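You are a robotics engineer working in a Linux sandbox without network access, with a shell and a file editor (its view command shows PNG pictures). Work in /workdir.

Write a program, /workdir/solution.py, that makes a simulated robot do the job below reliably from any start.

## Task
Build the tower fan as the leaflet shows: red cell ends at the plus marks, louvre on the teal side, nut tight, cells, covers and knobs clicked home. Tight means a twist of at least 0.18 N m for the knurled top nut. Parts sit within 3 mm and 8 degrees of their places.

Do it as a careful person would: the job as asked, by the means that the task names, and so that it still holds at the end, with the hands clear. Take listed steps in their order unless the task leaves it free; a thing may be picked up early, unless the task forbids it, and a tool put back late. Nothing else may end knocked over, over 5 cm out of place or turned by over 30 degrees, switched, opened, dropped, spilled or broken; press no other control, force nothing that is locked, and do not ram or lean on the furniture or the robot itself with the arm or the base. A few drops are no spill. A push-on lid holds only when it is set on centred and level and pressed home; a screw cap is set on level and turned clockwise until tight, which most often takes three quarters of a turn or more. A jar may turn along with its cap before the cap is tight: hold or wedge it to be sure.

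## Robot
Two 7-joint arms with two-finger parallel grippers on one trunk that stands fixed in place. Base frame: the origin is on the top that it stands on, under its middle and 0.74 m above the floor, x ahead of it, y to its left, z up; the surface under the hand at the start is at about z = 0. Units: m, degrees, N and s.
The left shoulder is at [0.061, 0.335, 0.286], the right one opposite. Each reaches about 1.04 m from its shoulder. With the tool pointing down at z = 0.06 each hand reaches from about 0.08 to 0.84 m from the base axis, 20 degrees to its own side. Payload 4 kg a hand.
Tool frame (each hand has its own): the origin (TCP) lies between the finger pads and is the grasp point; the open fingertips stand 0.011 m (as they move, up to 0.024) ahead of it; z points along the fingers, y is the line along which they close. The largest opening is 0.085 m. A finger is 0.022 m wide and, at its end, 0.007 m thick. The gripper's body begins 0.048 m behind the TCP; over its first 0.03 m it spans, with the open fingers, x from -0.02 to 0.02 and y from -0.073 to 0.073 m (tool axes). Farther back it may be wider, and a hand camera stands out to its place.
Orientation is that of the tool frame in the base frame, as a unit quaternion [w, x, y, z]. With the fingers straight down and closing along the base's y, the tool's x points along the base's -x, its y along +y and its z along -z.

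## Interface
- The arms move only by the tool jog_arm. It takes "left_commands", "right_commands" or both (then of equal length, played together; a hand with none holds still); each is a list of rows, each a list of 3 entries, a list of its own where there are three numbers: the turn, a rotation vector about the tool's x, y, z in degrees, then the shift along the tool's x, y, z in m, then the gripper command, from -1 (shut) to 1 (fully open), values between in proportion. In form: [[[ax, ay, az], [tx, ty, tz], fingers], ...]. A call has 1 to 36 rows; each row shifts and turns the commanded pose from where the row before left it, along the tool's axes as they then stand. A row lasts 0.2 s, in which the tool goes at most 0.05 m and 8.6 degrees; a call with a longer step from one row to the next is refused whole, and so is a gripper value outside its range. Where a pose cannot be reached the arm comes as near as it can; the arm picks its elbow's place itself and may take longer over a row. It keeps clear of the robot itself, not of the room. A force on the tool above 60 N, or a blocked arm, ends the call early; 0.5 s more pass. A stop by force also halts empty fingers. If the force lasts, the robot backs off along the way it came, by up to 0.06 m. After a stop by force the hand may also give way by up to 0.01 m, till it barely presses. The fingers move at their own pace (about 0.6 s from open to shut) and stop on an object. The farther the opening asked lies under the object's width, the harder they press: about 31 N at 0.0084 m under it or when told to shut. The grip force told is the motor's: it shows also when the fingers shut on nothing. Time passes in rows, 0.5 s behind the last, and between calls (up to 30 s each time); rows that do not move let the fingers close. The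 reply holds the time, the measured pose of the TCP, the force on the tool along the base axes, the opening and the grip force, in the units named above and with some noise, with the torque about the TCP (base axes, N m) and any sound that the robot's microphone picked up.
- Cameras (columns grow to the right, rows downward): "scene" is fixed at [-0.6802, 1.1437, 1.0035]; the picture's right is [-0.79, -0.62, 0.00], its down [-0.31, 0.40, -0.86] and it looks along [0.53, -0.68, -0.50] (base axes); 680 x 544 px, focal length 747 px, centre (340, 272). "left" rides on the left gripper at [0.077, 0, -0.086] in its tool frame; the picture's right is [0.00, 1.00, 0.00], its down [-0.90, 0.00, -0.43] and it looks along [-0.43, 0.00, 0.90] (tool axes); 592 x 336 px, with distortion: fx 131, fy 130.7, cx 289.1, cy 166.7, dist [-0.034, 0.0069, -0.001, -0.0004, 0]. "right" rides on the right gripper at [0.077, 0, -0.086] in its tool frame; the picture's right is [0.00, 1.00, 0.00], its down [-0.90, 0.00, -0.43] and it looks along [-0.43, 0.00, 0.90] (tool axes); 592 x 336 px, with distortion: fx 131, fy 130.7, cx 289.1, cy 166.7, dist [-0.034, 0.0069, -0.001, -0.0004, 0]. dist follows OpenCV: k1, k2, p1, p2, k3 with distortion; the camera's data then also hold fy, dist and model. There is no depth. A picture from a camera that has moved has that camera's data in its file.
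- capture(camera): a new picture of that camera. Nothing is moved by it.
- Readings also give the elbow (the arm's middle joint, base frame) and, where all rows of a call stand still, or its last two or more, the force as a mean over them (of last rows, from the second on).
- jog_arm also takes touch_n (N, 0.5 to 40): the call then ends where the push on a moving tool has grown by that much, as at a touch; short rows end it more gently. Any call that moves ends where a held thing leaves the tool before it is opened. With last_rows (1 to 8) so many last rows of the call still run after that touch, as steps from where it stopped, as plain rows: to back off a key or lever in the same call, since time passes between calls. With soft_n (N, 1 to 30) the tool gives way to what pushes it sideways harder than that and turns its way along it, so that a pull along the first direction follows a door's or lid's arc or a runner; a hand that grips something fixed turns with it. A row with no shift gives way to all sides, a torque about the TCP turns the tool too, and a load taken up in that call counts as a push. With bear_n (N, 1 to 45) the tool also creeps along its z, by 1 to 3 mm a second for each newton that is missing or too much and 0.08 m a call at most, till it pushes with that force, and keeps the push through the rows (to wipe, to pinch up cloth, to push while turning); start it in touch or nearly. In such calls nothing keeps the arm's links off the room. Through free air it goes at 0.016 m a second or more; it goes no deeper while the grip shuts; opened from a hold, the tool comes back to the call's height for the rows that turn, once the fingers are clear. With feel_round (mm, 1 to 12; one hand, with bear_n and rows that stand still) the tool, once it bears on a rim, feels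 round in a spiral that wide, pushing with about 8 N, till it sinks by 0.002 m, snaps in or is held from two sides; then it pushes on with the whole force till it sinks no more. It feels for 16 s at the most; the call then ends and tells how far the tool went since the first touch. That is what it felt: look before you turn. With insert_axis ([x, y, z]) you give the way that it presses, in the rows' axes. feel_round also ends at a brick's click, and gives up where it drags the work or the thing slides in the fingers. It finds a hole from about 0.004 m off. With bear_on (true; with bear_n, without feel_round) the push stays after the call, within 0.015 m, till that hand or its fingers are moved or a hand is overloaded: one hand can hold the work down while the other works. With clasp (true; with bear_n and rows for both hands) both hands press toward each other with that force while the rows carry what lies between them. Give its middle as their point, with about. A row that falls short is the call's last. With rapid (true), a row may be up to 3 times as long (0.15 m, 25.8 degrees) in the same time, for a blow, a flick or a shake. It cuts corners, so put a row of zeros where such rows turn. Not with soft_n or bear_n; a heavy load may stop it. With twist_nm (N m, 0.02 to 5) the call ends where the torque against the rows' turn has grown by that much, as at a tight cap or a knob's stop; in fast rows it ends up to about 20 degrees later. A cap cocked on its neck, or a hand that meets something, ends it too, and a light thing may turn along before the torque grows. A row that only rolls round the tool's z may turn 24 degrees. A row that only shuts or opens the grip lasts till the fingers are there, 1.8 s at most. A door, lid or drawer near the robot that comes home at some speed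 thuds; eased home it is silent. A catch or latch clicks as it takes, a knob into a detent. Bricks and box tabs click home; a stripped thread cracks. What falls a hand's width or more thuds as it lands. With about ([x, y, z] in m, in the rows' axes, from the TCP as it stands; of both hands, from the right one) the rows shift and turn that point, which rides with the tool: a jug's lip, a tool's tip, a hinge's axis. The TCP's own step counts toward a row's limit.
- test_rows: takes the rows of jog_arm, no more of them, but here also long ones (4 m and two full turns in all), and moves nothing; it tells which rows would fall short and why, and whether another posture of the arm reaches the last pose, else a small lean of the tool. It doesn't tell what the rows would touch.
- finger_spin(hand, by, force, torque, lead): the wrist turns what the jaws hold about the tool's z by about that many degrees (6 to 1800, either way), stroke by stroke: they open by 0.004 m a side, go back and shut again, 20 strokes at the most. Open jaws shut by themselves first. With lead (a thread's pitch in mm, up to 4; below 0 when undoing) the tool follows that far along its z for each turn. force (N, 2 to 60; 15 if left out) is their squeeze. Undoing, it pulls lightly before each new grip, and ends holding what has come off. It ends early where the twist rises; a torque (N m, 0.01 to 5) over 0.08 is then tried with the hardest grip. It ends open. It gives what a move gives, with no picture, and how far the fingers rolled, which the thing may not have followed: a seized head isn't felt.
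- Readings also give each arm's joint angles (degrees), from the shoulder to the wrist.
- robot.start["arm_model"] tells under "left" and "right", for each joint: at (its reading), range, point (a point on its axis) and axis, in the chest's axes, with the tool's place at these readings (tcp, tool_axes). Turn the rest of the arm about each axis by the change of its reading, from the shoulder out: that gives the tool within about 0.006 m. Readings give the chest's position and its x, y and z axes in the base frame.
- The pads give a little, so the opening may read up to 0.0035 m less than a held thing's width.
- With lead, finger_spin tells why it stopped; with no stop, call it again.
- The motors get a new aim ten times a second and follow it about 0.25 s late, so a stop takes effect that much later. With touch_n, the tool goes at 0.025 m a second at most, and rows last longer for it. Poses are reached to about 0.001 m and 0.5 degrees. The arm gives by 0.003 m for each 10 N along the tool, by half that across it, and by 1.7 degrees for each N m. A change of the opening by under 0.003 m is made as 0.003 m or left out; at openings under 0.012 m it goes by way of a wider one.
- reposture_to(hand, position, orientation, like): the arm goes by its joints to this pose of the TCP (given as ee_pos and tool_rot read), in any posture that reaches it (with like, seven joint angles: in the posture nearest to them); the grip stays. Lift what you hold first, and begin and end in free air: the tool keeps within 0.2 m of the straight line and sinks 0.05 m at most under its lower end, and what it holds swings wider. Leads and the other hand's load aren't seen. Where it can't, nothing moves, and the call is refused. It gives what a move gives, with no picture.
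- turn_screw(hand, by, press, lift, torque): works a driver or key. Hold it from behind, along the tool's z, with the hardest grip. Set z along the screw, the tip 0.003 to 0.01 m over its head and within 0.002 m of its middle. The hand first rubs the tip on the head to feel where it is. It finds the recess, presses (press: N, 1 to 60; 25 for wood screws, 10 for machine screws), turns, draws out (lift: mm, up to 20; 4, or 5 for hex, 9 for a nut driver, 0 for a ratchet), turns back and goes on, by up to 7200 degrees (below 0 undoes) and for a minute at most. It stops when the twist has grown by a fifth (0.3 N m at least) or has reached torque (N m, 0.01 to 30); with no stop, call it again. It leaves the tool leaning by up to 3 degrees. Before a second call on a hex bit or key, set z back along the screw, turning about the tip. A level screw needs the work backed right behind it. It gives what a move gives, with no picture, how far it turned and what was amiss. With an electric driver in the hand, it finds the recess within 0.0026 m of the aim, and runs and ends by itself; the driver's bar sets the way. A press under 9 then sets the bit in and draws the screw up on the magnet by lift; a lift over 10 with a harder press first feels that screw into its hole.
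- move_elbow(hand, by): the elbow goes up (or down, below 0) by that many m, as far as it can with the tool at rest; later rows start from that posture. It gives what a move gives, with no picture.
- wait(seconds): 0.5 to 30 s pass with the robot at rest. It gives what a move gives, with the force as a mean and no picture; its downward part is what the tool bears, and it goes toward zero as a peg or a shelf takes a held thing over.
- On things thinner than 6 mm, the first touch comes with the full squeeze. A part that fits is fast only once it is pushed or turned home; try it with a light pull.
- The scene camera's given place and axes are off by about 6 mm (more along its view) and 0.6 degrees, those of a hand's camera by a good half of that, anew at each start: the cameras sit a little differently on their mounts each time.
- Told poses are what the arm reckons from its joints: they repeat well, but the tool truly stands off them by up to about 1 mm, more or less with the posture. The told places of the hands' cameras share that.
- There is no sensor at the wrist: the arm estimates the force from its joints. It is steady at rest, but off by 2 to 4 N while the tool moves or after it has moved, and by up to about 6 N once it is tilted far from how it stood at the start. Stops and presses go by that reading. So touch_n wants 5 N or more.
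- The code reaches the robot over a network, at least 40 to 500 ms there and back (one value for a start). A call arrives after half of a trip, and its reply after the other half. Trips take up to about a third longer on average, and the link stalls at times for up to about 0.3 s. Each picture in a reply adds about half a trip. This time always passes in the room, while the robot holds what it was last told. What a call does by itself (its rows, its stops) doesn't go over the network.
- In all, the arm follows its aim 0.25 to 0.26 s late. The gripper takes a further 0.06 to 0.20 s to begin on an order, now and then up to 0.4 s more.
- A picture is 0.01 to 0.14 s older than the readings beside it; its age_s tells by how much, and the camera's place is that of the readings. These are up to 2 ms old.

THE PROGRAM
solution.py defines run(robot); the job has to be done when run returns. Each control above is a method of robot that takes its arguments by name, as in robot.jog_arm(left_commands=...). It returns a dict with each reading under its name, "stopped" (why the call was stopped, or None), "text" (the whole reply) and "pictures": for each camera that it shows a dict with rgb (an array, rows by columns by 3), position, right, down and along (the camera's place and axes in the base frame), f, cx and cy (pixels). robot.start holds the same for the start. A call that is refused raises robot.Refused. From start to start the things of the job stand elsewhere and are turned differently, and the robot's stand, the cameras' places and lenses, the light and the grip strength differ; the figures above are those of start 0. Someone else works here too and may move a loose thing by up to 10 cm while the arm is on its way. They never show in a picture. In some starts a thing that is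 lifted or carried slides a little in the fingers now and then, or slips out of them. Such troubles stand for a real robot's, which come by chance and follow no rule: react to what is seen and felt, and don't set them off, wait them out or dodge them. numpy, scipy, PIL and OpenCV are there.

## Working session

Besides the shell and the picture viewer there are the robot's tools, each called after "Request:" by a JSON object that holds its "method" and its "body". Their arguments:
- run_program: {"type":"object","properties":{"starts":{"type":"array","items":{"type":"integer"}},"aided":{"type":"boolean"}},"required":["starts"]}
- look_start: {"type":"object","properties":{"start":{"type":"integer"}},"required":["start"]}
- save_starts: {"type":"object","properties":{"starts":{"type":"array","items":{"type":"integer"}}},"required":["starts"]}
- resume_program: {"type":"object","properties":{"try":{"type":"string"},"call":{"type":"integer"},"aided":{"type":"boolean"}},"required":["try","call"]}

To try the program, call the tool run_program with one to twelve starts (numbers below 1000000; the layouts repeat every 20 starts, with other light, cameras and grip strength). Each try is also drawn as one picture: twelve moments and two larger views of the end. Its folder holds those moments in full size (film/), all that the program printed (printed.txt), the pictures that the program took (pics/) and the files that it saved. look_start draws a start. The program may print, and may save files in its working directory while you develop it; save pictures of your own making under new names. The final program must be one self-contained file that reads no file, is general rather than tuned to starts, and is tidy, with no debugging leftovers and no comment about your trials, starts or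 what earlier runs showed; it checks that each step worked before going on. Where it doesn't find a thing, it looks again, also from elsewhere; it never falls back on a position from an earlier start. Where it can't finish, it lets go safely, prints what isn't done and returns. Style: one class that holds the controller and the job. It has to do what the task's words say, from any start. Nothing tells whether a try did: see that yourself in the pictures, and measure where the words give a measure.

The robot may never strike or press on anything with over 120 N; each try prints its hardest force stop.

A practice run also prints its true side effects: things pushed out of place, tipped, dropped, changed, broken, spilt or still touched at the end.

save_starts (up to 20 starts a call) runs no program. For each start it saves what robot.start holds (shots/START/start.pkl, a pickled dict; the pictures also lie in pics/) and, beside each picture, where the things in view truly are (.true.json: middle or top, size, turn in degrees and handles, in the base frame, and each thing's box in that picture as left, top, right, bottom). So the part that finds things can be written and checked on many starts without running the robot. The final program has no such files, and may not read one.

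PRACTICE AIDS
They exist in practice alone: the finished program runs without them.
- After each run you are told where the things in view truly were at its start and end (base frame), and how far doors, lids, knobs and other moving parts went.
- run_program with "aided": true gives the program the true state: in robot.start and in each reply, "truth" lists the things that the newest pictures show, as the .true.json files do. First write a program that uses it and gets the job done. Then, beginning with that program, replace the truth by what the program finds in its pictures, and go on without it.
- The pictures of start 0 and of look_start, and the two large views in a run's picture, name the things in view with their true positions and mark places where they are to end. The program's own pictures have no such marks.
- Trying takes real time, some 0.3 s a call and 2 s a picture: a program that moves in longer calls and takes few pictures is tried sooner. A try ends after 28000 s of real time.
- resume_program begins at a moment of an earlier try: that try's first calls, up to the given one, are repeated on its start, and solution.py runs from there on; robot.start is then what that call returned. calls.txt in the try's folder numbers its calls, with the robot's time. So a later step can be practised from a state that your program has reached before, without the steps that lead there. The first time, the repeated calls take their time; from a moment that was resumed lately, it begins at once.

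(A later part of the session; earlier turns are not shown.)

```bash
cd /workdir && cat src/f_finding.py src/g_strays.py
```

```text
# ---------------------------------------------------------------- finding things by their colours

# Limits of log red/green, log blue/green and log brightness, each against the table beside the spot,
# and how softly they end.
ANY = (-9, 9)
COLOURS = {
    "table": ((-0.03, 0.03), (-0.03, 0.03), (-0.3, 0.12), (0.04, 0.04, 0.2)),
    "white": ((0.0, 0.13), (-0.19, -0.08), (0.1, 9), (0.08, 0.05, 0.4)),
    "cream": ((0.08, 0.25), (-0.36, -0.21), (0.2, 9), (0.08, 0.05, 0.4)),
    "shadow": ((-0.04, 0.04), (-0.04, 0.04), (-0.8, 0), (0.05, 0.05, 0.2)),
    "grey": ((-0.05, 0.3), (-0.4, 0.05), (-9, 9), (0.08, 0.08, 1)),
    "tan": ((0.1, 0.4), (-0.8, -0.24), (-1, 9), (0.08, 0.06, 0.4)),
    "pale": ((-0.04, 0.12), (-0.12, 0.04), (0.28, 9), (0.08, 0.06, 0.26)),
    "dark": ((-0.05, 0.6), (-0.6, 0.05), (-9, -0.3), (0.08, 0.08, 0.27)),
    "black": ((-0.2, 0.3), (-0.3, 0.2), (-9, -1.0), (0.2, 0.2, 0.6)),
    "green": ((-9, -0.4), (-9, -0.35), ANY, (0.25, 0.17, 1)),
    "red": ((0.45, 9), (-0.35, 0.15), ANY, (0.28, 0.15, 1)),
    "teal": ((-9, -0.35), (-0.17, 0.05), ANY, (0.25, 0.1, 1)),
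    "blue": ((-9, -0.15), (0.18, 9), ANY, (0.12, 0.1, 1)),
}
Sighting = namedtuple("Sighting", "pose score support")
UNSEEN = Sighting(None, 0.0, 0.0)
CELL = 3 * MM
TABLE_GREY = 105
WORKTOP = ((-0.18, 0.6), (-0.84, 0.66))
OFF_THE_TABLE = [block((-9e5, -150), (-9e5, 9e5), (-9e5, 2))] + [
    block((-9e5, 9e5), y, (-9e5, 2)) for y in ((-9e5, -810), (630, 9e5))]


def score_of(seen):
    return seen.score


def make_view(hand, picture, mount, opening, solids):
    """A hand camera's picture, with what the robot leaves clear in it and its tints against the table."""
    axes = np.column_stack([picture[name] for name in ("right", "down", "along")])
    told = frame(picture["position"], Rotation.from_matrix(axes).as_matrix())
    lens = (picture["f"], picture["fy"], picture["cx"], picture["cy"], *picture["dist"])
    beads = hand_beads(opening)
    beads = beads[beads[:, 0] < 0.03]
    beads = np.column_stack([apply(told @ inverse(CAMERA), beads[:, :3]), beads[:, 3] + 1.5 * MM])
    image = cv2.GaussianBlur(picture["rgb"].astype(np.float32), (0, 0), 0.5)
    view = View(hand, image, told, twisted(told, mount), lens, solids, beads, None, None)

    size, logs = image.shape[1::-1], np.log(image + 3)
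    tint = np.dstack([logs[..., 0] - logs[..., 1], logs[..., 2] - logs[..., 1], logs.mean(2)])
    coarse = cv2.resize(tint, None, fx=0.25, fy=0.25, interpolation=cv2.INTER_AREA)
    points = back_project(view, 4.0 * np.indices(coarse.shape[:2])[::-1].transpose(1, 2, 0) + 1.5)
    clear = ~hidden(points, view.pose[:3, 3], solids, beads).reshape(coarse.shape[:2])
    on_table = clear & (np.abs(points[:, :2] - (0.16, -0.07)) < (0.23, 0.46)).all(1).reshape(clear.shape)
    table = np.median(coarse[on_table if on_table.sum() > 50 else clear], axis=0)
    gain = np.float32(np.clip(TABLE_GREY / np.exp(table[2]), 1, 2))
    for _ in range(3):
        weight = (clear * np.exp(-0.5 * (((coarse - table) / (0.03, 0.03, 0.2)) ** 2).sum(2)))[..., None]
        spread = cv2.GaussianBlur(np.dstack([weight * (coarse - table), weight]), (0, 0), 4)
        table = table + spread[..., :3] / (spread[..., 3:] + 0.05)
    tint = (tint - cv2.resize(table, size)).astype(np.float32)
    return view._replace(image=image * gain, clear=cv2.resize(clear.astype(np.float32), size), tint=tint)


def coloured(tints, colour):
    """How well tints match a colour, from 0 to 1."""
    *limits, softness = COLOURS[colour]
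    low, high = np.array(limits).T
    return (1 - np.maximum(low - tints, tints - high) / softness).clip(0, 1).prod(-1)


def colour_share(views, points, colour, others=()):
    """How much of a colour the views show at each point, and how well they see it."""
    total, seen = np.zeros(len(points)), np.zeros(len(points))
    for view in views:
        eye = view.pose[:3, 3]
        weight = (0.3 / np.linalg.norm(points - eye, axis=1).clip(0.2)) ** 3
        near = np.flatnonzero(weight > 0.1)
        pixels = project(view, points[near])
        weight = weight[near] * in_picture(view, pixels) * sample(view.clear, pixels) * ~hidden(points[near], eye, others)
        total[near] += weight * coloured(sample(view.tint, pixels), colour)
        seen[near] += weight
    return total / (seen + 0.03), seen


def lattice(area, height):
    """Points a CELL apart over an area (its x limits and its y limits), as x by y by 3."""
    x, y = (np.arange(low, high + CELL / 2, CELL) for low, high in area)
    return np.stack(np.broadcast_arrays(x[:, None], y, height), -1)


def stencils(kind, pose):
    """A level slice through each coloured piece of a thing, and the table round it, with a weight for each point."""
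    result = []
    for colour, solid in [(kind.colour, kind.solids[0])] + kind.spots:
        solid = posed(pose, [solid])[0]
        extent = np.abs(solid.pose[:3, :3]) @ solid.half
        reach = np.ceil((np.abs(solid.pose[:2, 3] - pose[:2, 3]) + extent[:2]) / CELL + 3) * CELL
        height = solid.pose[2, 3] + extent[2] * (0.95 if abs(solid.pose[2, 2]) > 0.9 or not solid.radius else 0.4)
        points = lattice(np.column_stack([pose[:2, 3] - reach, pose[:2, 3] + reach]), height)
        apart = distance(solid, points)
        inside, ring = apart < 0, (apart > CELL) & (apart < 3 * CELL)
        result.append((colour, points, inside / max(inside.sum(), 1) - ring / ring.sum()))
    reach = np.ceil(radius_of(kind) / CELL + 9) * CELL
    points = lattice(pose[:2, 3:] + (-reach, reach), 0)
    ring = np.abs(np.linalg.norm((points - pose[:3, 3])[..., :2], axis=2) - reach + 2 * CELL) < 2 * CELL
    return result + [("table", points, ring / ring.sum())]


def radius_of(kind):
    return np.linalg.norm(kind.solids[0].half[:2]) if kind.solids[0].radius < kind.solids[0].half[0] else kind.solids[0].half.max()


def overall(scores):
    """One score from those of a thing's stencils."""
    *pieces, table = np.clip(scores, 0, 1)
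    return (np.exp(np.log(np.add(pieces, 0.03)).mean(0)) - 0.03) * np.minimum(table / 0.6, 1)


def likeness(views, kind, pose, others=()):
    """How well the views show a thing's colours inside it and not round it, from 0 to 1."""
    scores = []
    for colour, points, weights in stencils(kind, pose):
        shares, seen = colour_share(views, points[weights != 0], colour, others)
        seen, inside = seen.clip(0, 0.3), weights[weights != 0] > 0
        scores.append(np.subtract(*(shares[k] @ seen[k] / (seen[k].sum() + 0.02 * k.sum() + 1e-9) for k in (inside, ~inside))))
    return float(max(overall(scores), 0))


def likely_poses(views, kind, rest, area, others, count):
    """The likeliest free places in an area for a thing that rests like `rest`, but for its place and its yaw."""
    first = posed(rest, kind.solids)[0]
    is_round = first.radius >= first.half[0] and abs(first.pose[2, 2]) > 0.9
    yaws = [0] if is_round else np.arange(0, 360 if kind.spots else 180, 5 if first.half.max() > 0.05 else 10)
    padded = np.array(area) + np.array([-1, 1]) * np.ceil(first.half.max() / CELL + 6) * CELL
    maps, scores = {}, []
    for yaw in yaws:
        pieces = []
        for colour, points, weights in stencils(kind, standing(0, 0, 0, yaw) @ rest):
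            layer = colour, round(points[0, 0, 2], 3)
            if layer not in maps:
                grid = lattice(padded, layer[1])
                maps[layer] = colour_share(views, grid.reshape(-1, 3), colour)[0].reshape(grid.shape[:2])
            pieces.append(cv2.filter2D(maps[layer], -1, weights))
        scores.append(overall(pieces))
    best, turn = np.max(scores, 0), np.argmax(scores, 0)
    within = ((grid[..., :2] >= np.array(area)[:, 0]) & (grid[..., :2] <= np.array(area)[:, 1])).all(-1)
    peaks = np.argwhere(within & (best == maximum_filter(best, 7)) & (best > 0.02))
    poses = [standing(*grid[i, j, :2], 0, yaws[turn[i, j]]) @ rest for i, j in peaks[np.argsort(-best[tuple(peaks.T)])]]
    return list(itertools.islice((pose for pose in poses if is_free(kind, pose, others)), count))


def is_free(kind, pose, others):
    """Whether a thing can be at `pose` without lying deep in other things."""
    beads = beads_in(posed(pose, kind.solids[:1]))
    return clearance(others, beads[None, :, :3], beads[:, 3])[0] > -5 * MM


def nearest_views(views, pose, count):
    """The views that see a place from nearest."""
    seen = [colour_share([view], pose[None, :3, 3], "table")[1][0] for view in views]
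    return [views[k] for k in np.argsort(seen)[::-1][:count] if seen[k] > 0]


def sighting(views, kind, pose, others):
    """A thing fitted near `pose` on the table, and how sure it is that it is there, from 0 to 1."""
    views = nearest_views(views, pose, 6)
    if not views:
        return Sighting(pose, 0.0, 0.0)
    fit = fit_shape(views, kind.solids, pose, (3, 3, 0, 0, 0, 3), others + posed(pose, kind.extras))
    return Sighting(fit.pose, float(np.sqrt(fit.support * likeness(views, kind, fit.pose, others))), fit.support)


def front_wall(views, others):
    """Solids for the cartons and the leaning leaflet that stand where the free table ends."""
    grid = lattice(((0.3, 0.62), WORKTOP[1]), 0)
    shares, seen = colour_share(views, grid.reshape(-1, 3), "table", others)
    evidence = gaussian_filter1d(((shares - 0.35) * seen.clip(0, 0.2)).reshape(grid.shape[:2]), 3, axis=1).cumsum(0)
    known = evidence.max(0) > 0.8
    y = grid[0, :, 1]
    front = np.interp(y, y[known], grid[evidence.argmax(0), 0, 0][known]) if known.any() else np.full(len(y), 0.38)
    solids = []
    for strip in np.array_split(np.arange(len(y)), 25):
        x, across = np.percentile(front[strip], 25) / MM, (y[strip[0]] / MM - 2, y[strip[-1]] / MM + 2)
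        solids += [block((x, 900), across, (0, 185)), block((x + 50, 900), across, (0, 290))]
    return solids


# ---------------------------------------------------------------- finding a part that lies anyhow

# What a part may look like from any side, in light or shade, where that differs from its colour from above.
ANY_SIDE = {"cover": "tan", "motor": "grey", "nut": "grey"}
# The face of a part that is plain while the one opposite is not: its direction, and half its size (mm).
PLAIN_FACES = {"cover": (EZ, (33, 11, 11)), "knob": (EZ, (3.5, 3.5, 7)), "nut": (EZ, (6, 6, 10)), "side": (EX, (5, 24, 50))}
VOXEL = 4 * MM


def surprise(view, colour, things, room):
    """For each pixel, how much better a colour explains it than the table and the known things do, from -1 to 1."""
    size = view.image.shape[1::-1]
    pixels = 2.0 * np.indices((size[1] // 2, size[0] // 2))[::-1].transpose(1, 2, 0) + 0.5
    points = back_project(view, pixels)

    def covered(solids):
        mask = hidden(points, view.pose[:3, 3], solids).reshape(pixels.shape[:2])
        return cv2.resize(cv2.dilate(mask.astype(np.float32), np.ones((3, 3))), size)

    table = coloured(view.tint, "table")
    match = coloured(view.tint, colour) * (1 - 0.7 * table)
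    explained = np.maximum(np.maximum(table, 0.7 * coloured(view.tint, "shadow")), covered(room + OFF_THE_TABLE))
    for thing in things:
        if in_picture(view, project(view, thing.pose[:3, 3]), -100):
            kind = KINDS[thing.kind]
            looks = np.maximum(coloured(view.tint, kind.colour), coloured(view.tint, ANY_SIDE.get(thing.kind, kind.colour)))
            explained = np.maximum(explained, covered(bulk(thing)) * np.maximum(looks, 0.4))
            for spot_colour, solid in kind.spots:
                explained = np.maximum(explained, covered(posed(thing.pose, [solid])) * coloured(view.tint, spot_colour))
    return cv2.GaussianBlur((match - explained).astype(np.float32), (0, 0), 1.0)


def surprise_in_space(views, maps, grid, others):
    """The views' mean surprise at each point of a grid; low inside known things."""
    points = grid.reshape(-1, 3)
    pixels = [project(view, points) for view in views]
    values = np.array([sample(image, at) for image, at in zip(maps, pixels)])
    seen = np.array([in_picture(view, at) * sample(view.clear, at) for view, at in zip(views, pixels)])
    open_points = np.flatnonzero((values * seen).max(0) > -0.1)
    for k, view in enumerate(views):
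        seen[k, open_points] *= ~hidden(points[open_points], view.pose[:3, 3], others)
    result = ((values * seen).sum(0) - 0.25) / (seen.sum(0) + 1.2)
    inside = clearance(others, points[open_points, None], np.zeros(1), VOXEL) < -MM
    result[open_points[inside]] = -1
    return result.reshape(grid.shape[:3])


def is_round(solid):
    return solid.radius >= solid.half[0]


def levelled(kind, pose):
    """A round part spun about its axis, so that its y is level."""
    axis = pose[:3, :3] @ kind.solids[0].pose[:3, 2]
    if not is_round(kind.solids[0]) or abs(axis[2]) > 0.99:
        return pose
    y = unit(np.cross(EZ, axis))
    axes = (axis, y, np.cross(axis, y)) if kind.turns is KEYED else (np.cross(y, axis), y, axis)
    return frame(pose[:3, 3], np.column_stack(axes))


def filling_poses(kind, space, corner, count):
    """Unlike poses in which a part takes in much of the surprise in a space, each with how much."""
    rng, body = np.random.default_rng(3), kind.solids[0]
    points = apply(body.pose, rng.uniform(-1, 1, (400, 3)) * body.half)
    points = points[distance(body, points) < 0][:70]
    size = np.linalg.norm(body.half)

    def fill(places, rotations):
        index = (points @ rotations.transpose(0, 2, 1) + places[:, None] - corner) / VOXEL
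        return map_coordinates(space, index.transpose(2, 0, 1), order=1, cval=-1.0).mean(1)

    odds = gaussian_filter(space, body.half.min() / VOXEL / 2).clip(0.01).ravel() ** 4
    places = corner + VOXEL * np.column_stack(np.unravel_index(rng.choice(odds.size, 12000, p=odds / odds.sum()), space.shape))
    rotations = Rotation.random(len(places), rng).as_matrix()
    rotations[::2] = turns(EZ, rng.uniform(0, 7, 6000)) @ np.array(kind.rests)[rng.integers(len(kind.rests), size=6000)]
    keep = spread_out(places, fill(places, rotations), 2 * size, 100)[:400]
    places, rotations = places[keep], rotations[keep]
    best = fill(places, rotations)
    for stride in np.geomspace(size / 6, MM, 60):
        there = places + rng.normal(0, stride, places.shape)
        turned = Rotation.from_rotvec(rng.normal(0, stride / size, places.shape)).as_matrix() @ rotations
        values = fill(there, turned)
        better = values > best
        places[better], rotations[better], best[better] = there[better], turned[better], values[better]
    found = []
    for k in np.argsort(-best):
        pose = frame(places[k], rotations[k])
        near = [other for other in found if np.linalg.norm(other[:3, 3] - places[k]) < size]
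        if len(found) < count and len(near) < count / 2 and not any(alike(body, pose, other) for other in near):
            found.append(pose)
    return found, lambda pose: float(fill(pose[None, :3, 3], pose[None, :3, :3])[0])


def spread_out(places, values, spacing, most):
    """The indices of places from the best on, with no more than `most` in any cube of some size."""
    counts, result = Counter(), []
    for k in np.argsort(-values):
        cube = tuple(places[k] // spacing)
        counts[cube] += 1
        if counts[cube] <= most:
            result.append(k)
    return result


def unrest(kind, pose, others):
    """By how much a part at a pose would float, or lie inside other things."""
    rims = [(solid.pose, perimeter(solid, 5 * MM)[0], z) for solid in posed(pose, kind.solids + kind.extras)
            for z in np.linspace(-1, 1, 5) * solid.half[2]]
    points = np.vstack([apply(at, np.insert(rim, 2, z, axis=1)) for at, rim, z in rims])
    return abs(min(distance(solid, points).min() for solid in others + [TABLE]))


def alike(solid, a, b):
    """Whether a solid takes up much the same room at two poses."""
    cosines = np.abs(np.diag((a @ solid.pose)[:3, :3].T @ (b @ solid.pose)[:3, :3]))
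    turned = cosines[2 if is_round(solid) else 0:].min() < np.cos(min(0.4, 0.007 / solid.half.max()))
    return not turned and np.linalg.norm(a[:3, 3] - b[:3, 3]) < 7 * MM


def roughness(views, pose, normal, half, others):
    """How unevenly bright a face of a part looks, from 0 to 1; 0.5 if it does not show."""
    grid = np.array(list(itertools.product(np.linspace(-1, 1, 13), repeat=2)))
    axis = np.abs(normal).argmax()
    points = apply(pose, np.insert(grid, axis, normal[axis], axis=1) * half * MM)
    total, weights = 0.025, 0.05
    for view in views:
        eye, pixels = view.pose[:3, 3], project(view, points)
        seen = in_picture(view, pixels) & ~hidden(points, eye, others + view.solids, view.beads)
        weight = max(unit(eye - points.mean(0)) @ pose[:3, :3] @ normal - 0.3, 0) * seen.mean() ** 4
        if weight:
            total, weights = total + weight * min(sample(view.tint, pixels[seen])[:, 2].std() / 0.16, 1), weights + weight
    return total / weights


def right_way_round(views, name, pose, others):
    """How well the marks that tell a part's ends or faces apart agree with a pose, from -1 to 1."""
    if name == "plate":
        return fit_shape(views, KINDS[name].extras[:2], pose, (1, 1, 1, 0, 0, 0), others + posed(pose, KINDS[name].solids)).support
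    if name in PLAIN_FACES:
        normal, half = PLAIN_FACES[name]
        return roughness(views, pose, -normal, half, others) - roughness(views, pose, normal, half, others)
    return sum(colour_share(views, apply(pose, solid.pose[None, :3, 3]), colour, others)[0][0]
               for colour, solid in KINDS[name].spots if colour == "red")


def lying_poses(kind, pose, others):
    """The ways in which a part near a pose could lie flat on what is under it."""
    under = [limits_of([solid])[1][2] for solid in others
             if solid.pose[2, 3] < pose[2, 3] and distance(solid, np.r_[pose[:2, 3], solid.pose[2, 3]]) < 0]
    longest = pose[:3, np.argmax(np.diff(limits_of(kind.solids), axis=0))]
    heading = np.degrees(np.arctan2(longest[1], longest[0]))
    return [standing(*pose[:2, 3], max(under, default=0), heading + turn) @ resting(kind, rest) for rest in kind.rests
            for turn in range(0, 360, 90 if kind.turns is not ROUND else 360 if abs(rest[2, 2]) > 0.9 else 20)]


def find_stray(views, name, place, seats, things, room):
    """The best sighting, round a place or in one of the seats, of a part that may lie anyhow and on anything."""
    kind, others = KINDS[name], [solid for thing in things for solid in bulk(thing)]
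    maps = [surprise(view, ANY_SIDE.get(name, kind.colour), things, room) for view in views]
    corner = np.r_[place[:2] - 32 * VOXEL, -VOXEL]
    grid = corner + VOXEL * np.indices((65, 65, 50)).transpose(1, 2, 3, 0)
    poses, fill = filling_poses(kind, surprise_in_space(views, maps, grid, others + [TABLE]), corner, 30)
    swing = min(14, 0.25 / np.linalg.norm(kind.solids[0].half))
    free, flat = np.repeat((3, swing), 3), (3, 3, 0, 0, 0, swing)

    def fitted(pose, spread, favour=0.0):
        fit = fit_shape(views, kind.solids, pose, spread, others, rounds=3)
        support = fit.support * fit.count / (fit.count + 15)
        doubt = np.clip(unrest(kind, fit.pose, others) / (30 * MM) - 0.07, 0, 0.15)
        return Sighting(fit.pose, support + 0.5 * fill(fit.pose) - doubt + favour, support)

    best = max((fitted(pose, free) for pose in poses), key=score_of)
    for jolt in DRAWS[-12:] * free * np.repeat((MM, np.radians(1)), 3):
        best = max(best, fitted(twisted(best.pose, jolt), free), key=score_of)
    middle = frame(np.mean(limits_of(kind.solids), axis=0))
    flips = [middle @ frame(rotation=spin(axis, 180)) @ inverse(middle) for axis in (EX, EY, EZ)]
    found = [best] + [fitted(best.pose @ flip, 0.6 * free) for flip in flips]
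    found += [fitted(pose, flat, 0.1) for pose in lying_poses(kind, best.pose, others)]
    found += [fitted(seat, (0.7, 0.7, 1.5, 0.5, 0.5, 0.5), 0.1) for seat in seats]
    best = max(sorted(found, key=score_of)[-10:],
               key=lambda seen: seen.score + 0.3 * right_way_round(views, name, seen.pose, others))
    return best._replace(pose=levelled(kind, righted(kind, best.pose)))
```

```bash
cd /workdir && cat src/k_motion.py src/l_sight.py
```

```text
# ---------------------------------------------------------------- the controller and the job

# Places for the left hand to look from (x, y, yaw, pitch); the right hand's are their mirror images.
LOOKOUTS = [(0.28, 0.10, 0, 10), (0.13, 0.12, 0, -15), (0.29, 0.42, 0, 10), (0.12, 0.57, 60, 0)]
MORE_LOOKOUTS = [(-0.05, 0.55, 130, 0), (-0.03, 0.18, 200, 0), (0.25, 0.25, 0, 0)]
SEARCH_ORDER = ("cover", "plate", "cell", "drum", "motor", "knob", "side", "louvre", "mesh", "nut")
SURE, DOUBTFUL = 0.45, 0.3
# How far a part may be off in the fingers (tool axes, mm and degrees): off the table, out of the rack, after slides.
SQUARE_HOLD, LEANING_HOLD = (0.8, 0.4, 0.7, 0.4, 0.4, 0.4), (0.8, 0.4, 0.7, 0.5, 1.5, 0.5)
SLID_HOLDS = (2.5, 0.5, 2.5, 0.5, 3, 0.5), (5, 0.5, 5, 0.5, 12, 0.5)
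# The same for a part that is to be taken up (the room's axes).
RACKED_SPREAD, ASKEW_SPREAD = (0.5, 0.5, 0.3, 0.3, 0.3, 0.5), (2, 2, 0.1, 0.1, 0.1, 3)
GIVE = 0.55 * MM  # how far a press is aimed past its spot, for each newton
PECKS = (0, 2, -2, 3.5, -3.5)  # mm along the base at which a part is tried in its guides
NUT_TORQUE, NUT_TORQUE_NEEDED = 0.25, 0.18


class Setback(Exception):
    """A move or a step did not work out; it may be tried anew."""


class Refusal(Setback):
    """The robot would not make a move."""


class Thing:
    """A thing in the room. One that sits in the rack or on the base has that as its host, and a seat there.

    A part that has been put in its place also has its step.
    """

    def __init__(self, kind, pose, host=None, seat=None):
        self.kind, self.pose, self.host, self.seat, self.step = kind, pose, host, seat, None

    @property
    def askew(self):
        """Whether it is a loose part that does not simply stand on the table."""
        height = self.pose[2, 3] - resting(KINDS[self.kind], UP)[2, 3]
        return self.kind in SEARCH_ORDER and not self.host and (tilt_of(self.pose) > 3 or abs(height) > 2 * MM)


class FanBuilder:
    def __init__(self, robot):
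        self.robot, self.state = robot, robot.start
        chest = np.array(robot.start["chest position"])
        self.arms = {hand: arm_from_model(robot.start["arm_model"][hand], chest) for hand in HANDS}
        self.bias = {hand: np.zeros(3) for hand in HANDS}
        self.aim = {hand: self.tool(hand) for hand in HANDS}
        self.jaws = {hand: WIDEST for hand in HANDS}
        self.mounts = {hand: np.zeros(6) for hand in HANDS}
        self.rng = np.random.default_rng(0)
        self.things, self.base, self.held, self.last_seen = [], None, None, {}
        self.clicked, self.pecks = False, None
        self.room, self.walls_seen, self.surveyed = list(UNSEEN_ROOM), False, False
        self.rests = {hand: self.rest_posture(hand) for hand in HANDS}

    # ------------------------------------------------------------ readings and simple moves

    def order(self, control, **arguments):
        try:
            self.state = getattr(self.robot, control)(**arguments)
        except self.robot.Refused as refusal:
            raise Refusal(f"{control} was refused: {refusal}")
        for sound in re.findall(r"\b(snap|click|pop)\b", self.state["text"]):
            self.clicked = sound != "pop"
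        hold = self.held
        if hold and not self.jaws[hold.hand] and (
                "left the tool" in (self.state["stopped"] or "") or self.opening(hold.hand) < hold.width - 6 * MM):
            hold.part.pose = self.load_pose()
            self.held, self.aim[hold.hand] = None, self.tool(hold.hand)
            raise self.lost(hold.part, "has left the fingers")
        return self.state

    def forget(self, part):
        """Forgets a part, but for where it was last."""
        if part.kind in SEARCH_ORDER:
            self.things.remove(part)
            self.last_seen[part.kind] = part.pose[:3, 3]

    def lost(self, part, how):
        """Forgets a part, and gives the setback that tells why."""
        self.forget(part)
        return Setback(f"the {part.kind} {how}")

    def joints(self, hand):
        return np.radians(self.state[hand + "_joint angles"])

    def told(self, hand):
        w, x, y, z = self.state[hand + "_tool_rot"]
        return frame(self.state[hand + "_ee_pos"], Rotation.from_quat([x, y, z, w]).as_matrix())

    def tool(self, hand):
        """The tool's pose as the hand's camera would have it."""
        return shifted(self.told(hand), self.bias[hand])

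    def opening(self, hand):
        return self.state[hand + "_gripper_width"]

    def force(self, hand):
        return np.array(self.state[hand + "_contact_force"])

    def jog(self, hand, *poses, pace=0.035, rest=0, **options):
        """Straight moves through the poses, `pace` m a row, then `rest` still rows. True unless it was stopped."""
        fingers = float(2 * self.jaws[hand] / WIDEST - 1)
        track = [self.aim[hand]]
        for pose in poses:
            start, (length, angle) = track[-1], gap(track[-1], pose)
            count = int(max(length / pace, angle / 8.4)) + 1
            track += [blend(start, pose, (k + 1) / count) for k in range(count)]
        track += track[-1:] * rest
        steps = [inverse(a) @ b for a, b in zip(track, track[1:])]
        rows = [[np.degrees(rotation_vector(s[:3, :3])).tolist(), s[:3, 3].tolist(), fingers] for s in steps]
        for first in range(0, len(rows), 36):
            if self.order("jog_arm", **{hand + "_commands": rows[first:first + 36]}, **options)["stopped"]:
                self.aim[hand] = self.tool(hand)
                return False
        self.aim[hand] = self.tool(hand) if "bear_n" in options or "soft_n" in options else track[-1]
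        return True

    def move(self, hand, *poses, **options):
        """A jog that has to arrive."""
        if not self.jog(hand, *poses, **options):
            raise Setback(f"the {hand} hand was stopped: {self.state['stopped']}")
        length, angle = gap(self.tool(hand), self.aim[hand])
        if length > 4 * MM or angle > 3:
            raise Setback(f"the {hand} hand fell short")

    def set_jaws(self, hand, opening):
        self.jaws[hand] = float(np.clip(opening, 0, WIDEST))
        self.jog(hand, rest=2)

    # ------------------------------------------------------------ travel

    def obstacles(self, hand, *ignored, resting=False):
        """What an arm must keep clear of, with the other arm where it is or at rest."""
        other = HANDS[1 - HANDS.index(hand)]
        solids = self.room + MAST + [column(self.arms[hand])]
        solids += arm_solids(self.arms[other], self.rests[other] if resting else self.joints(other))
        return solids + self.others(*ignored)

    def others(self, *ignored):
        """The solids of all things but those named and the one in hand."""
        ignored += (self.held.part, *self.riders(self.held.part)) if self.held else ()
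        return [solid for thing in self.things if thing not in ignored for solid in bulk(thing)]

    def beads(self, hand):
        beads = hand_beads(self.opening(hand))
        if self.held and self.held.hand == hand:
            beads = np.vstack([beads_in(posed(self.held.in_hand, self.shape_of(self.held.part).solids)), beads])
        return beads

    def travel(self, hand, joints, more_obstacles=()):
        """Takes the arm to a posture through free air, by another route if the robot refuses one."""
        arm, solids, beads = self.arms[hand], self.obstacles(hand) + list(more_obstacles), self.beads(hand)
        for attempt in range(4):
            if self.stands_at(hand, joints):
                return
            route = find_route(arm, self.joints(hand), joints, solids, beads, self.rng, direct=not attempt)
            if route is None:
                break
            with suppress(Refusal):
                for posture, start in zip(route, [self.joints(hand)] + route):
                    track = tool_track(arm, start, posture)
                    if can_trace(arm, self.joints(hand), track, posture, solids):
                        self.jog(hand, *track, pace=0.049)
                    else:
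                        self.swing(hand, start)
                    self.swing(hand, posture)
                return
        raise Refusal(f"the {hand} arm finds no free way")

    def stands_at(self, hand, joints):
        both = np.array([joints, self.joints(hand)])
        points, _, rotation = forward(self.arms[hand], both)
        length, angle = gap(*tool_poses(points, rotation))
        return (length < 4 * MM and angle < 2 and np.linalg.norm(points[0, 3] - points[1, 3]) < 0.05
                and np.abs(both[0] - both[1]).max() < 0.6)

    def swing(self, hand, joints):
        """Goes by the joints to a posture."""
        if self.stands_at(hand, joints):
            return
        pose = tool_pose(self.arms[hand], joints)
        x, y, z, w = Rotation.from_matrix(pose[:3, :3]).as_quat()
        self.order("reposture_to", hand=hand, position=pose[:3, 3].tolist(), orientation=[w, x, y, z],
                   like=np.degrees(joints).tolist())
        self.aim[hand] = self.tool(hand)
        if self.state["stopped"]:
            raise Setback(f"the {hand} arm was stopped: {self.state['stopped']}")

    def rest_posture(self, hand):
        side = 1 if hand == "left" else -1
        pose = frame((0.33, 0.5 * side, 0.4), pointing_down(30 * side))
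        joints = postures(self.arms[hand], pose[None], (0,))[1]
        return joints[np.argmax(joints[:, 5])]

    def make_way_for(self, hand):
        other = HANDS[1 - HANDS.index(hand)]
        self.travel(other, self.rests[other])

    # ------------------------------------------------------------ looking

    def look(self, hand):
        """A picture from a hand's camera; its data also tell where the tool stands."""
        picture = self.robot.capture(camera=hand)["pictures"][hand]
        solids = MAST + [solid for side in HANDS
                         for solid in arm_solids(self.arms[side], self.joints(side))[:3 if side == hand else None]]
        if self.held:
            solids = posed(self.load_pose(), KINDS[self.held.part.kind].solids) + solids
        view = make_view(hand, picture, self.mounts[hand], self.opening(hand), solids)
        self.aim[hand] = view.told @ inverse(CAMERA)
        self.bias[hand] = self.aim[hand][:3, 3] - self.told(hand)[:3, 3]
        return view

    def survey(self):
        """Pictures of the whole table from both hands; after the first time, from more and from other places."""
        views, afresh, self.surveyed = [], self.surveyed, True
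        for hand, side in zip(HANDS, (1, -1)):
            self.make_way_for(hand)
            for x, y, yaw, pitch in LOOKOUTS + (MORE_LOOKOUTS if afresh else []):
                x, y, yaw = np.array([x, side * y, side * yaw]) + afresh * self.rng.normal(0, (0.025, 0.04, 15))
                paths = np.array([[frame((x, y, z), pointing_down(yaw, pitch))] for z in (0.28, 0.34)])
                way = best_way(self.arms[hand], paths, self.beads(hand), self.obstacles(hand), self.joints(hand), (0, 1))
                with suppress(Refusal):
                    if way:
                        self.travel(hand, way.joints)
                        self.jog(hand, rest=1)
                        views.append(self.look(hand))
        return views

    def riders(self, host):
        return [thing for thing in self.things if thing.host is host]

    def shape_of(self, thing):
        riders = self.riders(thing)
        return carrying(thing.kind, [(rider.kind, rider.seat) for rider in riders]) if riders else KINDS[thing.kind]

    def note(self, thing, pose):
        """Takes note of where a thing is, and with it what it carries."""
        thing.pose = pose
        for rider in self.riders(thing):
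            rider.pose = pose @ rider.seat

    def sightings(self, views, shape, rest, area, others):
        """A few sightings in an area of a shape that rests in the given way."""
        fixed = MAST + [column(arm) for arm in self.arms.values()] + (self.room[1:] if self.walls_seen else [])
        return [sighting(views, shape, pose, others) for pose in likely_poses(views, shape, rest, area, others + fixed, 5)]

    def search(self, *arguments):
        """The best of those sightings."""
        return max(self.sightings(*arguments), key=score_of, default=UNSEEN)

    def spot(self, thing, views, reach):
        """Looks for a thing where it was, then within `reach` of there. Whether it was found."""
        shape, others = self.shape_of(thing), self.others(thing, *self.riders(thing))
        seen = sighting(views, shape, thing.pose, others)
        if seen.support > 0.55:
            seen = seen._replace(score=SURE)
        if seen.score < SURE:
            rest = shifted(thing.pose, -thing.pose[:3, 3] * (1, 1, 0))
            rest = frame(rotation=spin(EZ, -yaw_of(rest))) @ rest
            area = np.clip(thing.pose[:2, 3:] + (-reach, reach), *np.array(WORKTOP).T[..., None])
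            elsewhere = self.search(views, shape, rest, area, others)
            seen = elsewhere if elsewhere.score > seen.score + 0.05 else seen
        if seen.score > DOUBTFUL:
            self.note(thing, seen.pose)
        return seen.score > DOUBTFUL

    def find_fixtures(self, views):
        """Finds the base, the rack with its panels, and the cartons."""
        for kind, content in (("base", []), ("rack", RACKED)):
            host = next((thing for thing in self.things if thing.kind == kind), None)
            if host:
                self.spot(host, views, 1.5)
                continue
            seen = self.search(views, carrying(kind, content), np.eye(4), WORKTOP, self.others())
            if seen.score < DOUBTFUL:
                raise Setback(f"the {kind} is not to be seen")
            host = Thing(kind, seen.pose)
            self.things += [host] + [Thing(name, host.pose @ seat, host, seat) for name, seat in content]
            self.base = self.base or host
        if not self.walls_seen:
            self.room = [TABLE] + front_wall(views, self.others())

    def missing(self, kind):
        return sum(step.kind == kind for step in STEPS) - sum(thing.kind == kind for thing in self.things)

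    def find_parts(self, views):
        """Finds the loose parts, as they stand upright on the table."""
        for needed in (SURE, DOUBTFUL):
            for kind in SEARCH_ORDER:
                while self.missing(kind) and kind not in dict(RACKED):
                    seen = self.search(views, KINDS[kind], resting(KINDS[kind], UP), WORKTOP, self.others())
                    if seen.score < needed:
                        break
                    self.things.append(Thing(kind, seen.pose))
            if not self.walls_seen:
                self.room, self.walls_seen = [TABLE] + front_wall(views, self.others()), True

    def circle_base(self, hand):
        """Pictures of the base from four sides."""
        self.make_way_for(hand)
        offsets = [np.zeros(3)] + [spin(EZ, angle)[:, 0] * radius for radius in (0.04, 0.08) for angle in range(0, 360, 45)]
        paths = [[frame(self.base.pose[:3, 3] + offset + 0.195 * EZ, pointing_down(yaw + 40 * k)) for k in range(7)]
                 for offset in offsets for yaw in range(0, 360, 45)]
        way = best_way(self.arms[hand], np.array(paths), self.beads(hand), self.obstacles(hand), self.joints(hand),
                       np.repeat(20 * np.linalg.norm(offsets, axis=1), 8))
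        views = []
        if way:
            self.travel(hand, way.joints)
            for pose in way.poses[::2]:
                self.move(hand, pose, rest=2)
                views.append(self.look(hand))
        return views

    def get_bearings(self):
        """Finds out how the cameras sit on the hands, and where everything is."""
        views = self.survey()
        self.find_fixtures(views)
        for hand in reversed(HANDS):
            views += self.circle_base(hand)
            own = nearest_views([view for view in views if view.hand == hand], self.base.pose, 7)
            others = self.others(self.base) + posed(self.base.pose, KINDS["base"].extras)
            mount, pose, support = fit_mount(own, KINDS["base"].solids, self.base.pose, others)
            if support < 0.4:
                raise Setback("the base does not show alike in all pictures")
            self.mounts[hand] = mount
            self.note(self.base, pose)
        views = [view._replace(pose=twisted(view.told, self.mounts[view.hand])) for view in views]
        self.find_fixtures(views)
        self.find_parts(views)
        self.find_lost_parts(views)

    def look_again(self):
        """Checks on everything on the table, and looks for what has got lost."""
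        views = self.survey()
        self.find_fixtures(views)
        for part in [thing for thing in self.things if thing.kind in SEARCH_ORDER and not thing.host]:
            if part.askew or not self.spot(part, views, 0.02):
                self.forget(part)
        self.find_lost_parts(views)

    def find_lost_parts(self, views):
        """Looks from near by for each missing part, at the likeliest places first."""
        for name in [name for name in SEARCH_ORDER for _ in range(self.missing(name))]:
            kind = KINDS[name]
            for place in self.likely_places(name, views):
                seen = self.inspect(name, place)
                if seen.support > DOUBTFUL / 2 and np.linalg.norm(seen.pose[:3, 3] - place) > 0.05:
                    seen = self.inspect(name, seen.pose[:3, 3])
                if seen.support > DOUBTFUL:
                    self.things.append(Thing(name, settled(kind, seen.pose)))
                    self.seat_if_in_place(self.things[-1])
                    break

    def likely_places(self, name, views):
        """Where to look for a missing part: where it seems to lie, where it was last, on the base and in the rack."""
        kind, others = KINDS[name], self.others()
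        found = [seen for rest in kind.rests for seen in self.sightings(views, kind, resting(kind, rest), WORKTOP, others)]
        found.sort(key=score_of, reverse=True)
        clues = [self.last_seen[name]] if name in self.last_seen else []
        clues += [thing.pose[:3, 3] for thing in self.things if thing.kind not in SEARCH_ORDER]
        places = []
        for place in ([seen.pose[:3, 3] for seen in found if seen.score > SURE] + clues
                      + [seen.pose[:3, 3] for seen in found]):
            if all(np.linalg.norm((place - other)[:2]) > 0.05 for other in places):
                is_taken = any(distance(solid, place * (1, 1, 0)) < 0.01 for solid in others)
                places.append(np.r_[place[:2], 0.07 if is_taken else 0.01])
        return places[:6]

    def inspect(self, name, place):
        """The best sighting of a part round a place, in pictures from near by."""
        views = self.close_views(place, 2 * np.linalg.norm(KINDS[name].solids[0].half))
        if len(views) < 2:
            return UNSEEN
        seats = [self.base.pose @ step.seat for step in STEPS if step.kind == name and not self.seated(step)]
        return find_stray(views, name, place, seats, self.things, self.room[1:])

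    def seat_if_in_place(self, part):
        """Takes note of it if a part has fallen into its place."""
        for step in STEPS:
            if step.kind == part.kind != "nut" and not self.seated(step):
                for turn in KINDS[part.kind].turns:
                    off = inverse(self.base.pose @ step.seat) @ part.pose @ turn
                    if (np.abs(off[:3, 3]) < (3 * MM, 3 * MM, max(step.slack / 2, 3 * MM))).all() and gap(off, np.eye(4))[1] < 9:
                        return self.seat(part, step.seat, step)

    def close_views(self, place, size):
        """Slanting pictures from all round a place, where there may be a thing of some size."""
        views, unknown = [], tube(place * (1, 1, 0), place + EZ * size / 2, size / 2)
        for azimuth in np.arange(0, 360, 72) + self.rng.uniform(0, 72):
            options = list(itertools.product((0.15, 0.19, 0.24, 0.3), (45, 60, 75), (0, 20, -20)))
            paths = [[looking_at(place, reach, azimuth + aside, elevation)] for reach, elevation, aside in options]
            costs = [15 * reach + elevation / 30 + abs(aside) / 40 for reach, elevation, aside in options]
            ways = {hand: best_way(self.arms[hand], paths, hand_beads(WIDEST),
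                                   self.obstacles(hand, resting=True) + [unknown], self.joints(hand), costs)
                    for hand in HANDS}
            for hand in sorted(filter(ways.get, HANDS), key=lambda side: ways[side].cost)[:1]:
                with suppress(Refusal):
                    self.make_way_for(hand)
                    self.set_jaws(hand, WIDEST)
                    self.travel(hand, ways[hand].joints, [unknown])
                    self.jog(hand, rest=1)
                    views.append(self.look(hand))
        return views

    def check_hold(self, view, needed=0.27):
        """Sees how the part sits in the fingers; it may have slid. Whether it is about where it was."""
        hold, kind = self.held, KINDS[self.held.part.kind]
        tool, view = view.told @ inverse(CAMERA), view._replace(solids=view.solids[len(kind.solids):])
        before, others = hold.in_hand, self.others() + posed(tool @ hold.in_hand, kind.extras)
        best = fit_shape([view], kind.solids, tool @ hold.grasped, hold.spread, others, tool)
        for spread, good_enough in zip(SLID_HOLDS, (1, 0.6)):
            if best.support < good_enough:
                fit = fit_shape([view], kind.solids, tool @ hold.grasped, spread, others, tool, 3)
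                if fit.support > best.support + 0.12:
                    best, hold.grasped = fit, inverse(tool) @ fit.pose
        if best.support < needed:
            raise Setback(f"the {hold.part.kind} does not sit right in the fingers")
        hold.in_hand = inverse(tool) @ best.pose
        return gap(before, hold.in_hand)[1] < 6

    def check_host(self, host, view):
        """Sees where the base or the rack stands. Whether that is about where it was."""
        before, others = host.pose, self.others(host, *self.riders(host))
        level = standing(*before[:2, 3], 0, yaw_of(before))
        fit = fit_shape([view], self.shape_of(host).solids, level, (2, 2, 0.6, 0, 0, 1.5),
                        others + posed(level, KINDS[host.kind].extras))
        if fit.support > 0.4:
            self.note(host, fit.pose)
        elif not self.spot(host, [view], 0.13):
            raise Setback(f"the {host.kind} is not where it was")
        length, angle = gap(before, host.pose)
        return length < 8 * MM and angle < 8

    def aim_at(self, part, view):
        """Finds a part under the hand."""
        if part.host:
            self.check_host(part.host, view)
        if part.step:
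            return
        if part.host or part.askew:
            spread = RACKED_SPREAD if part.host and part.host is not self.base else ASKEW_SPREAD
            fit = fit_shape([view], KINDS[part.kind].solids, part.pose, spread, self.others(part))
            if fit.support > DOUBTFUL:
                part.pose = fit.pose
                return
        elif self.spot(part, [view], 0.13):
            return
        raise self.lost(part, "is not where it was")
```

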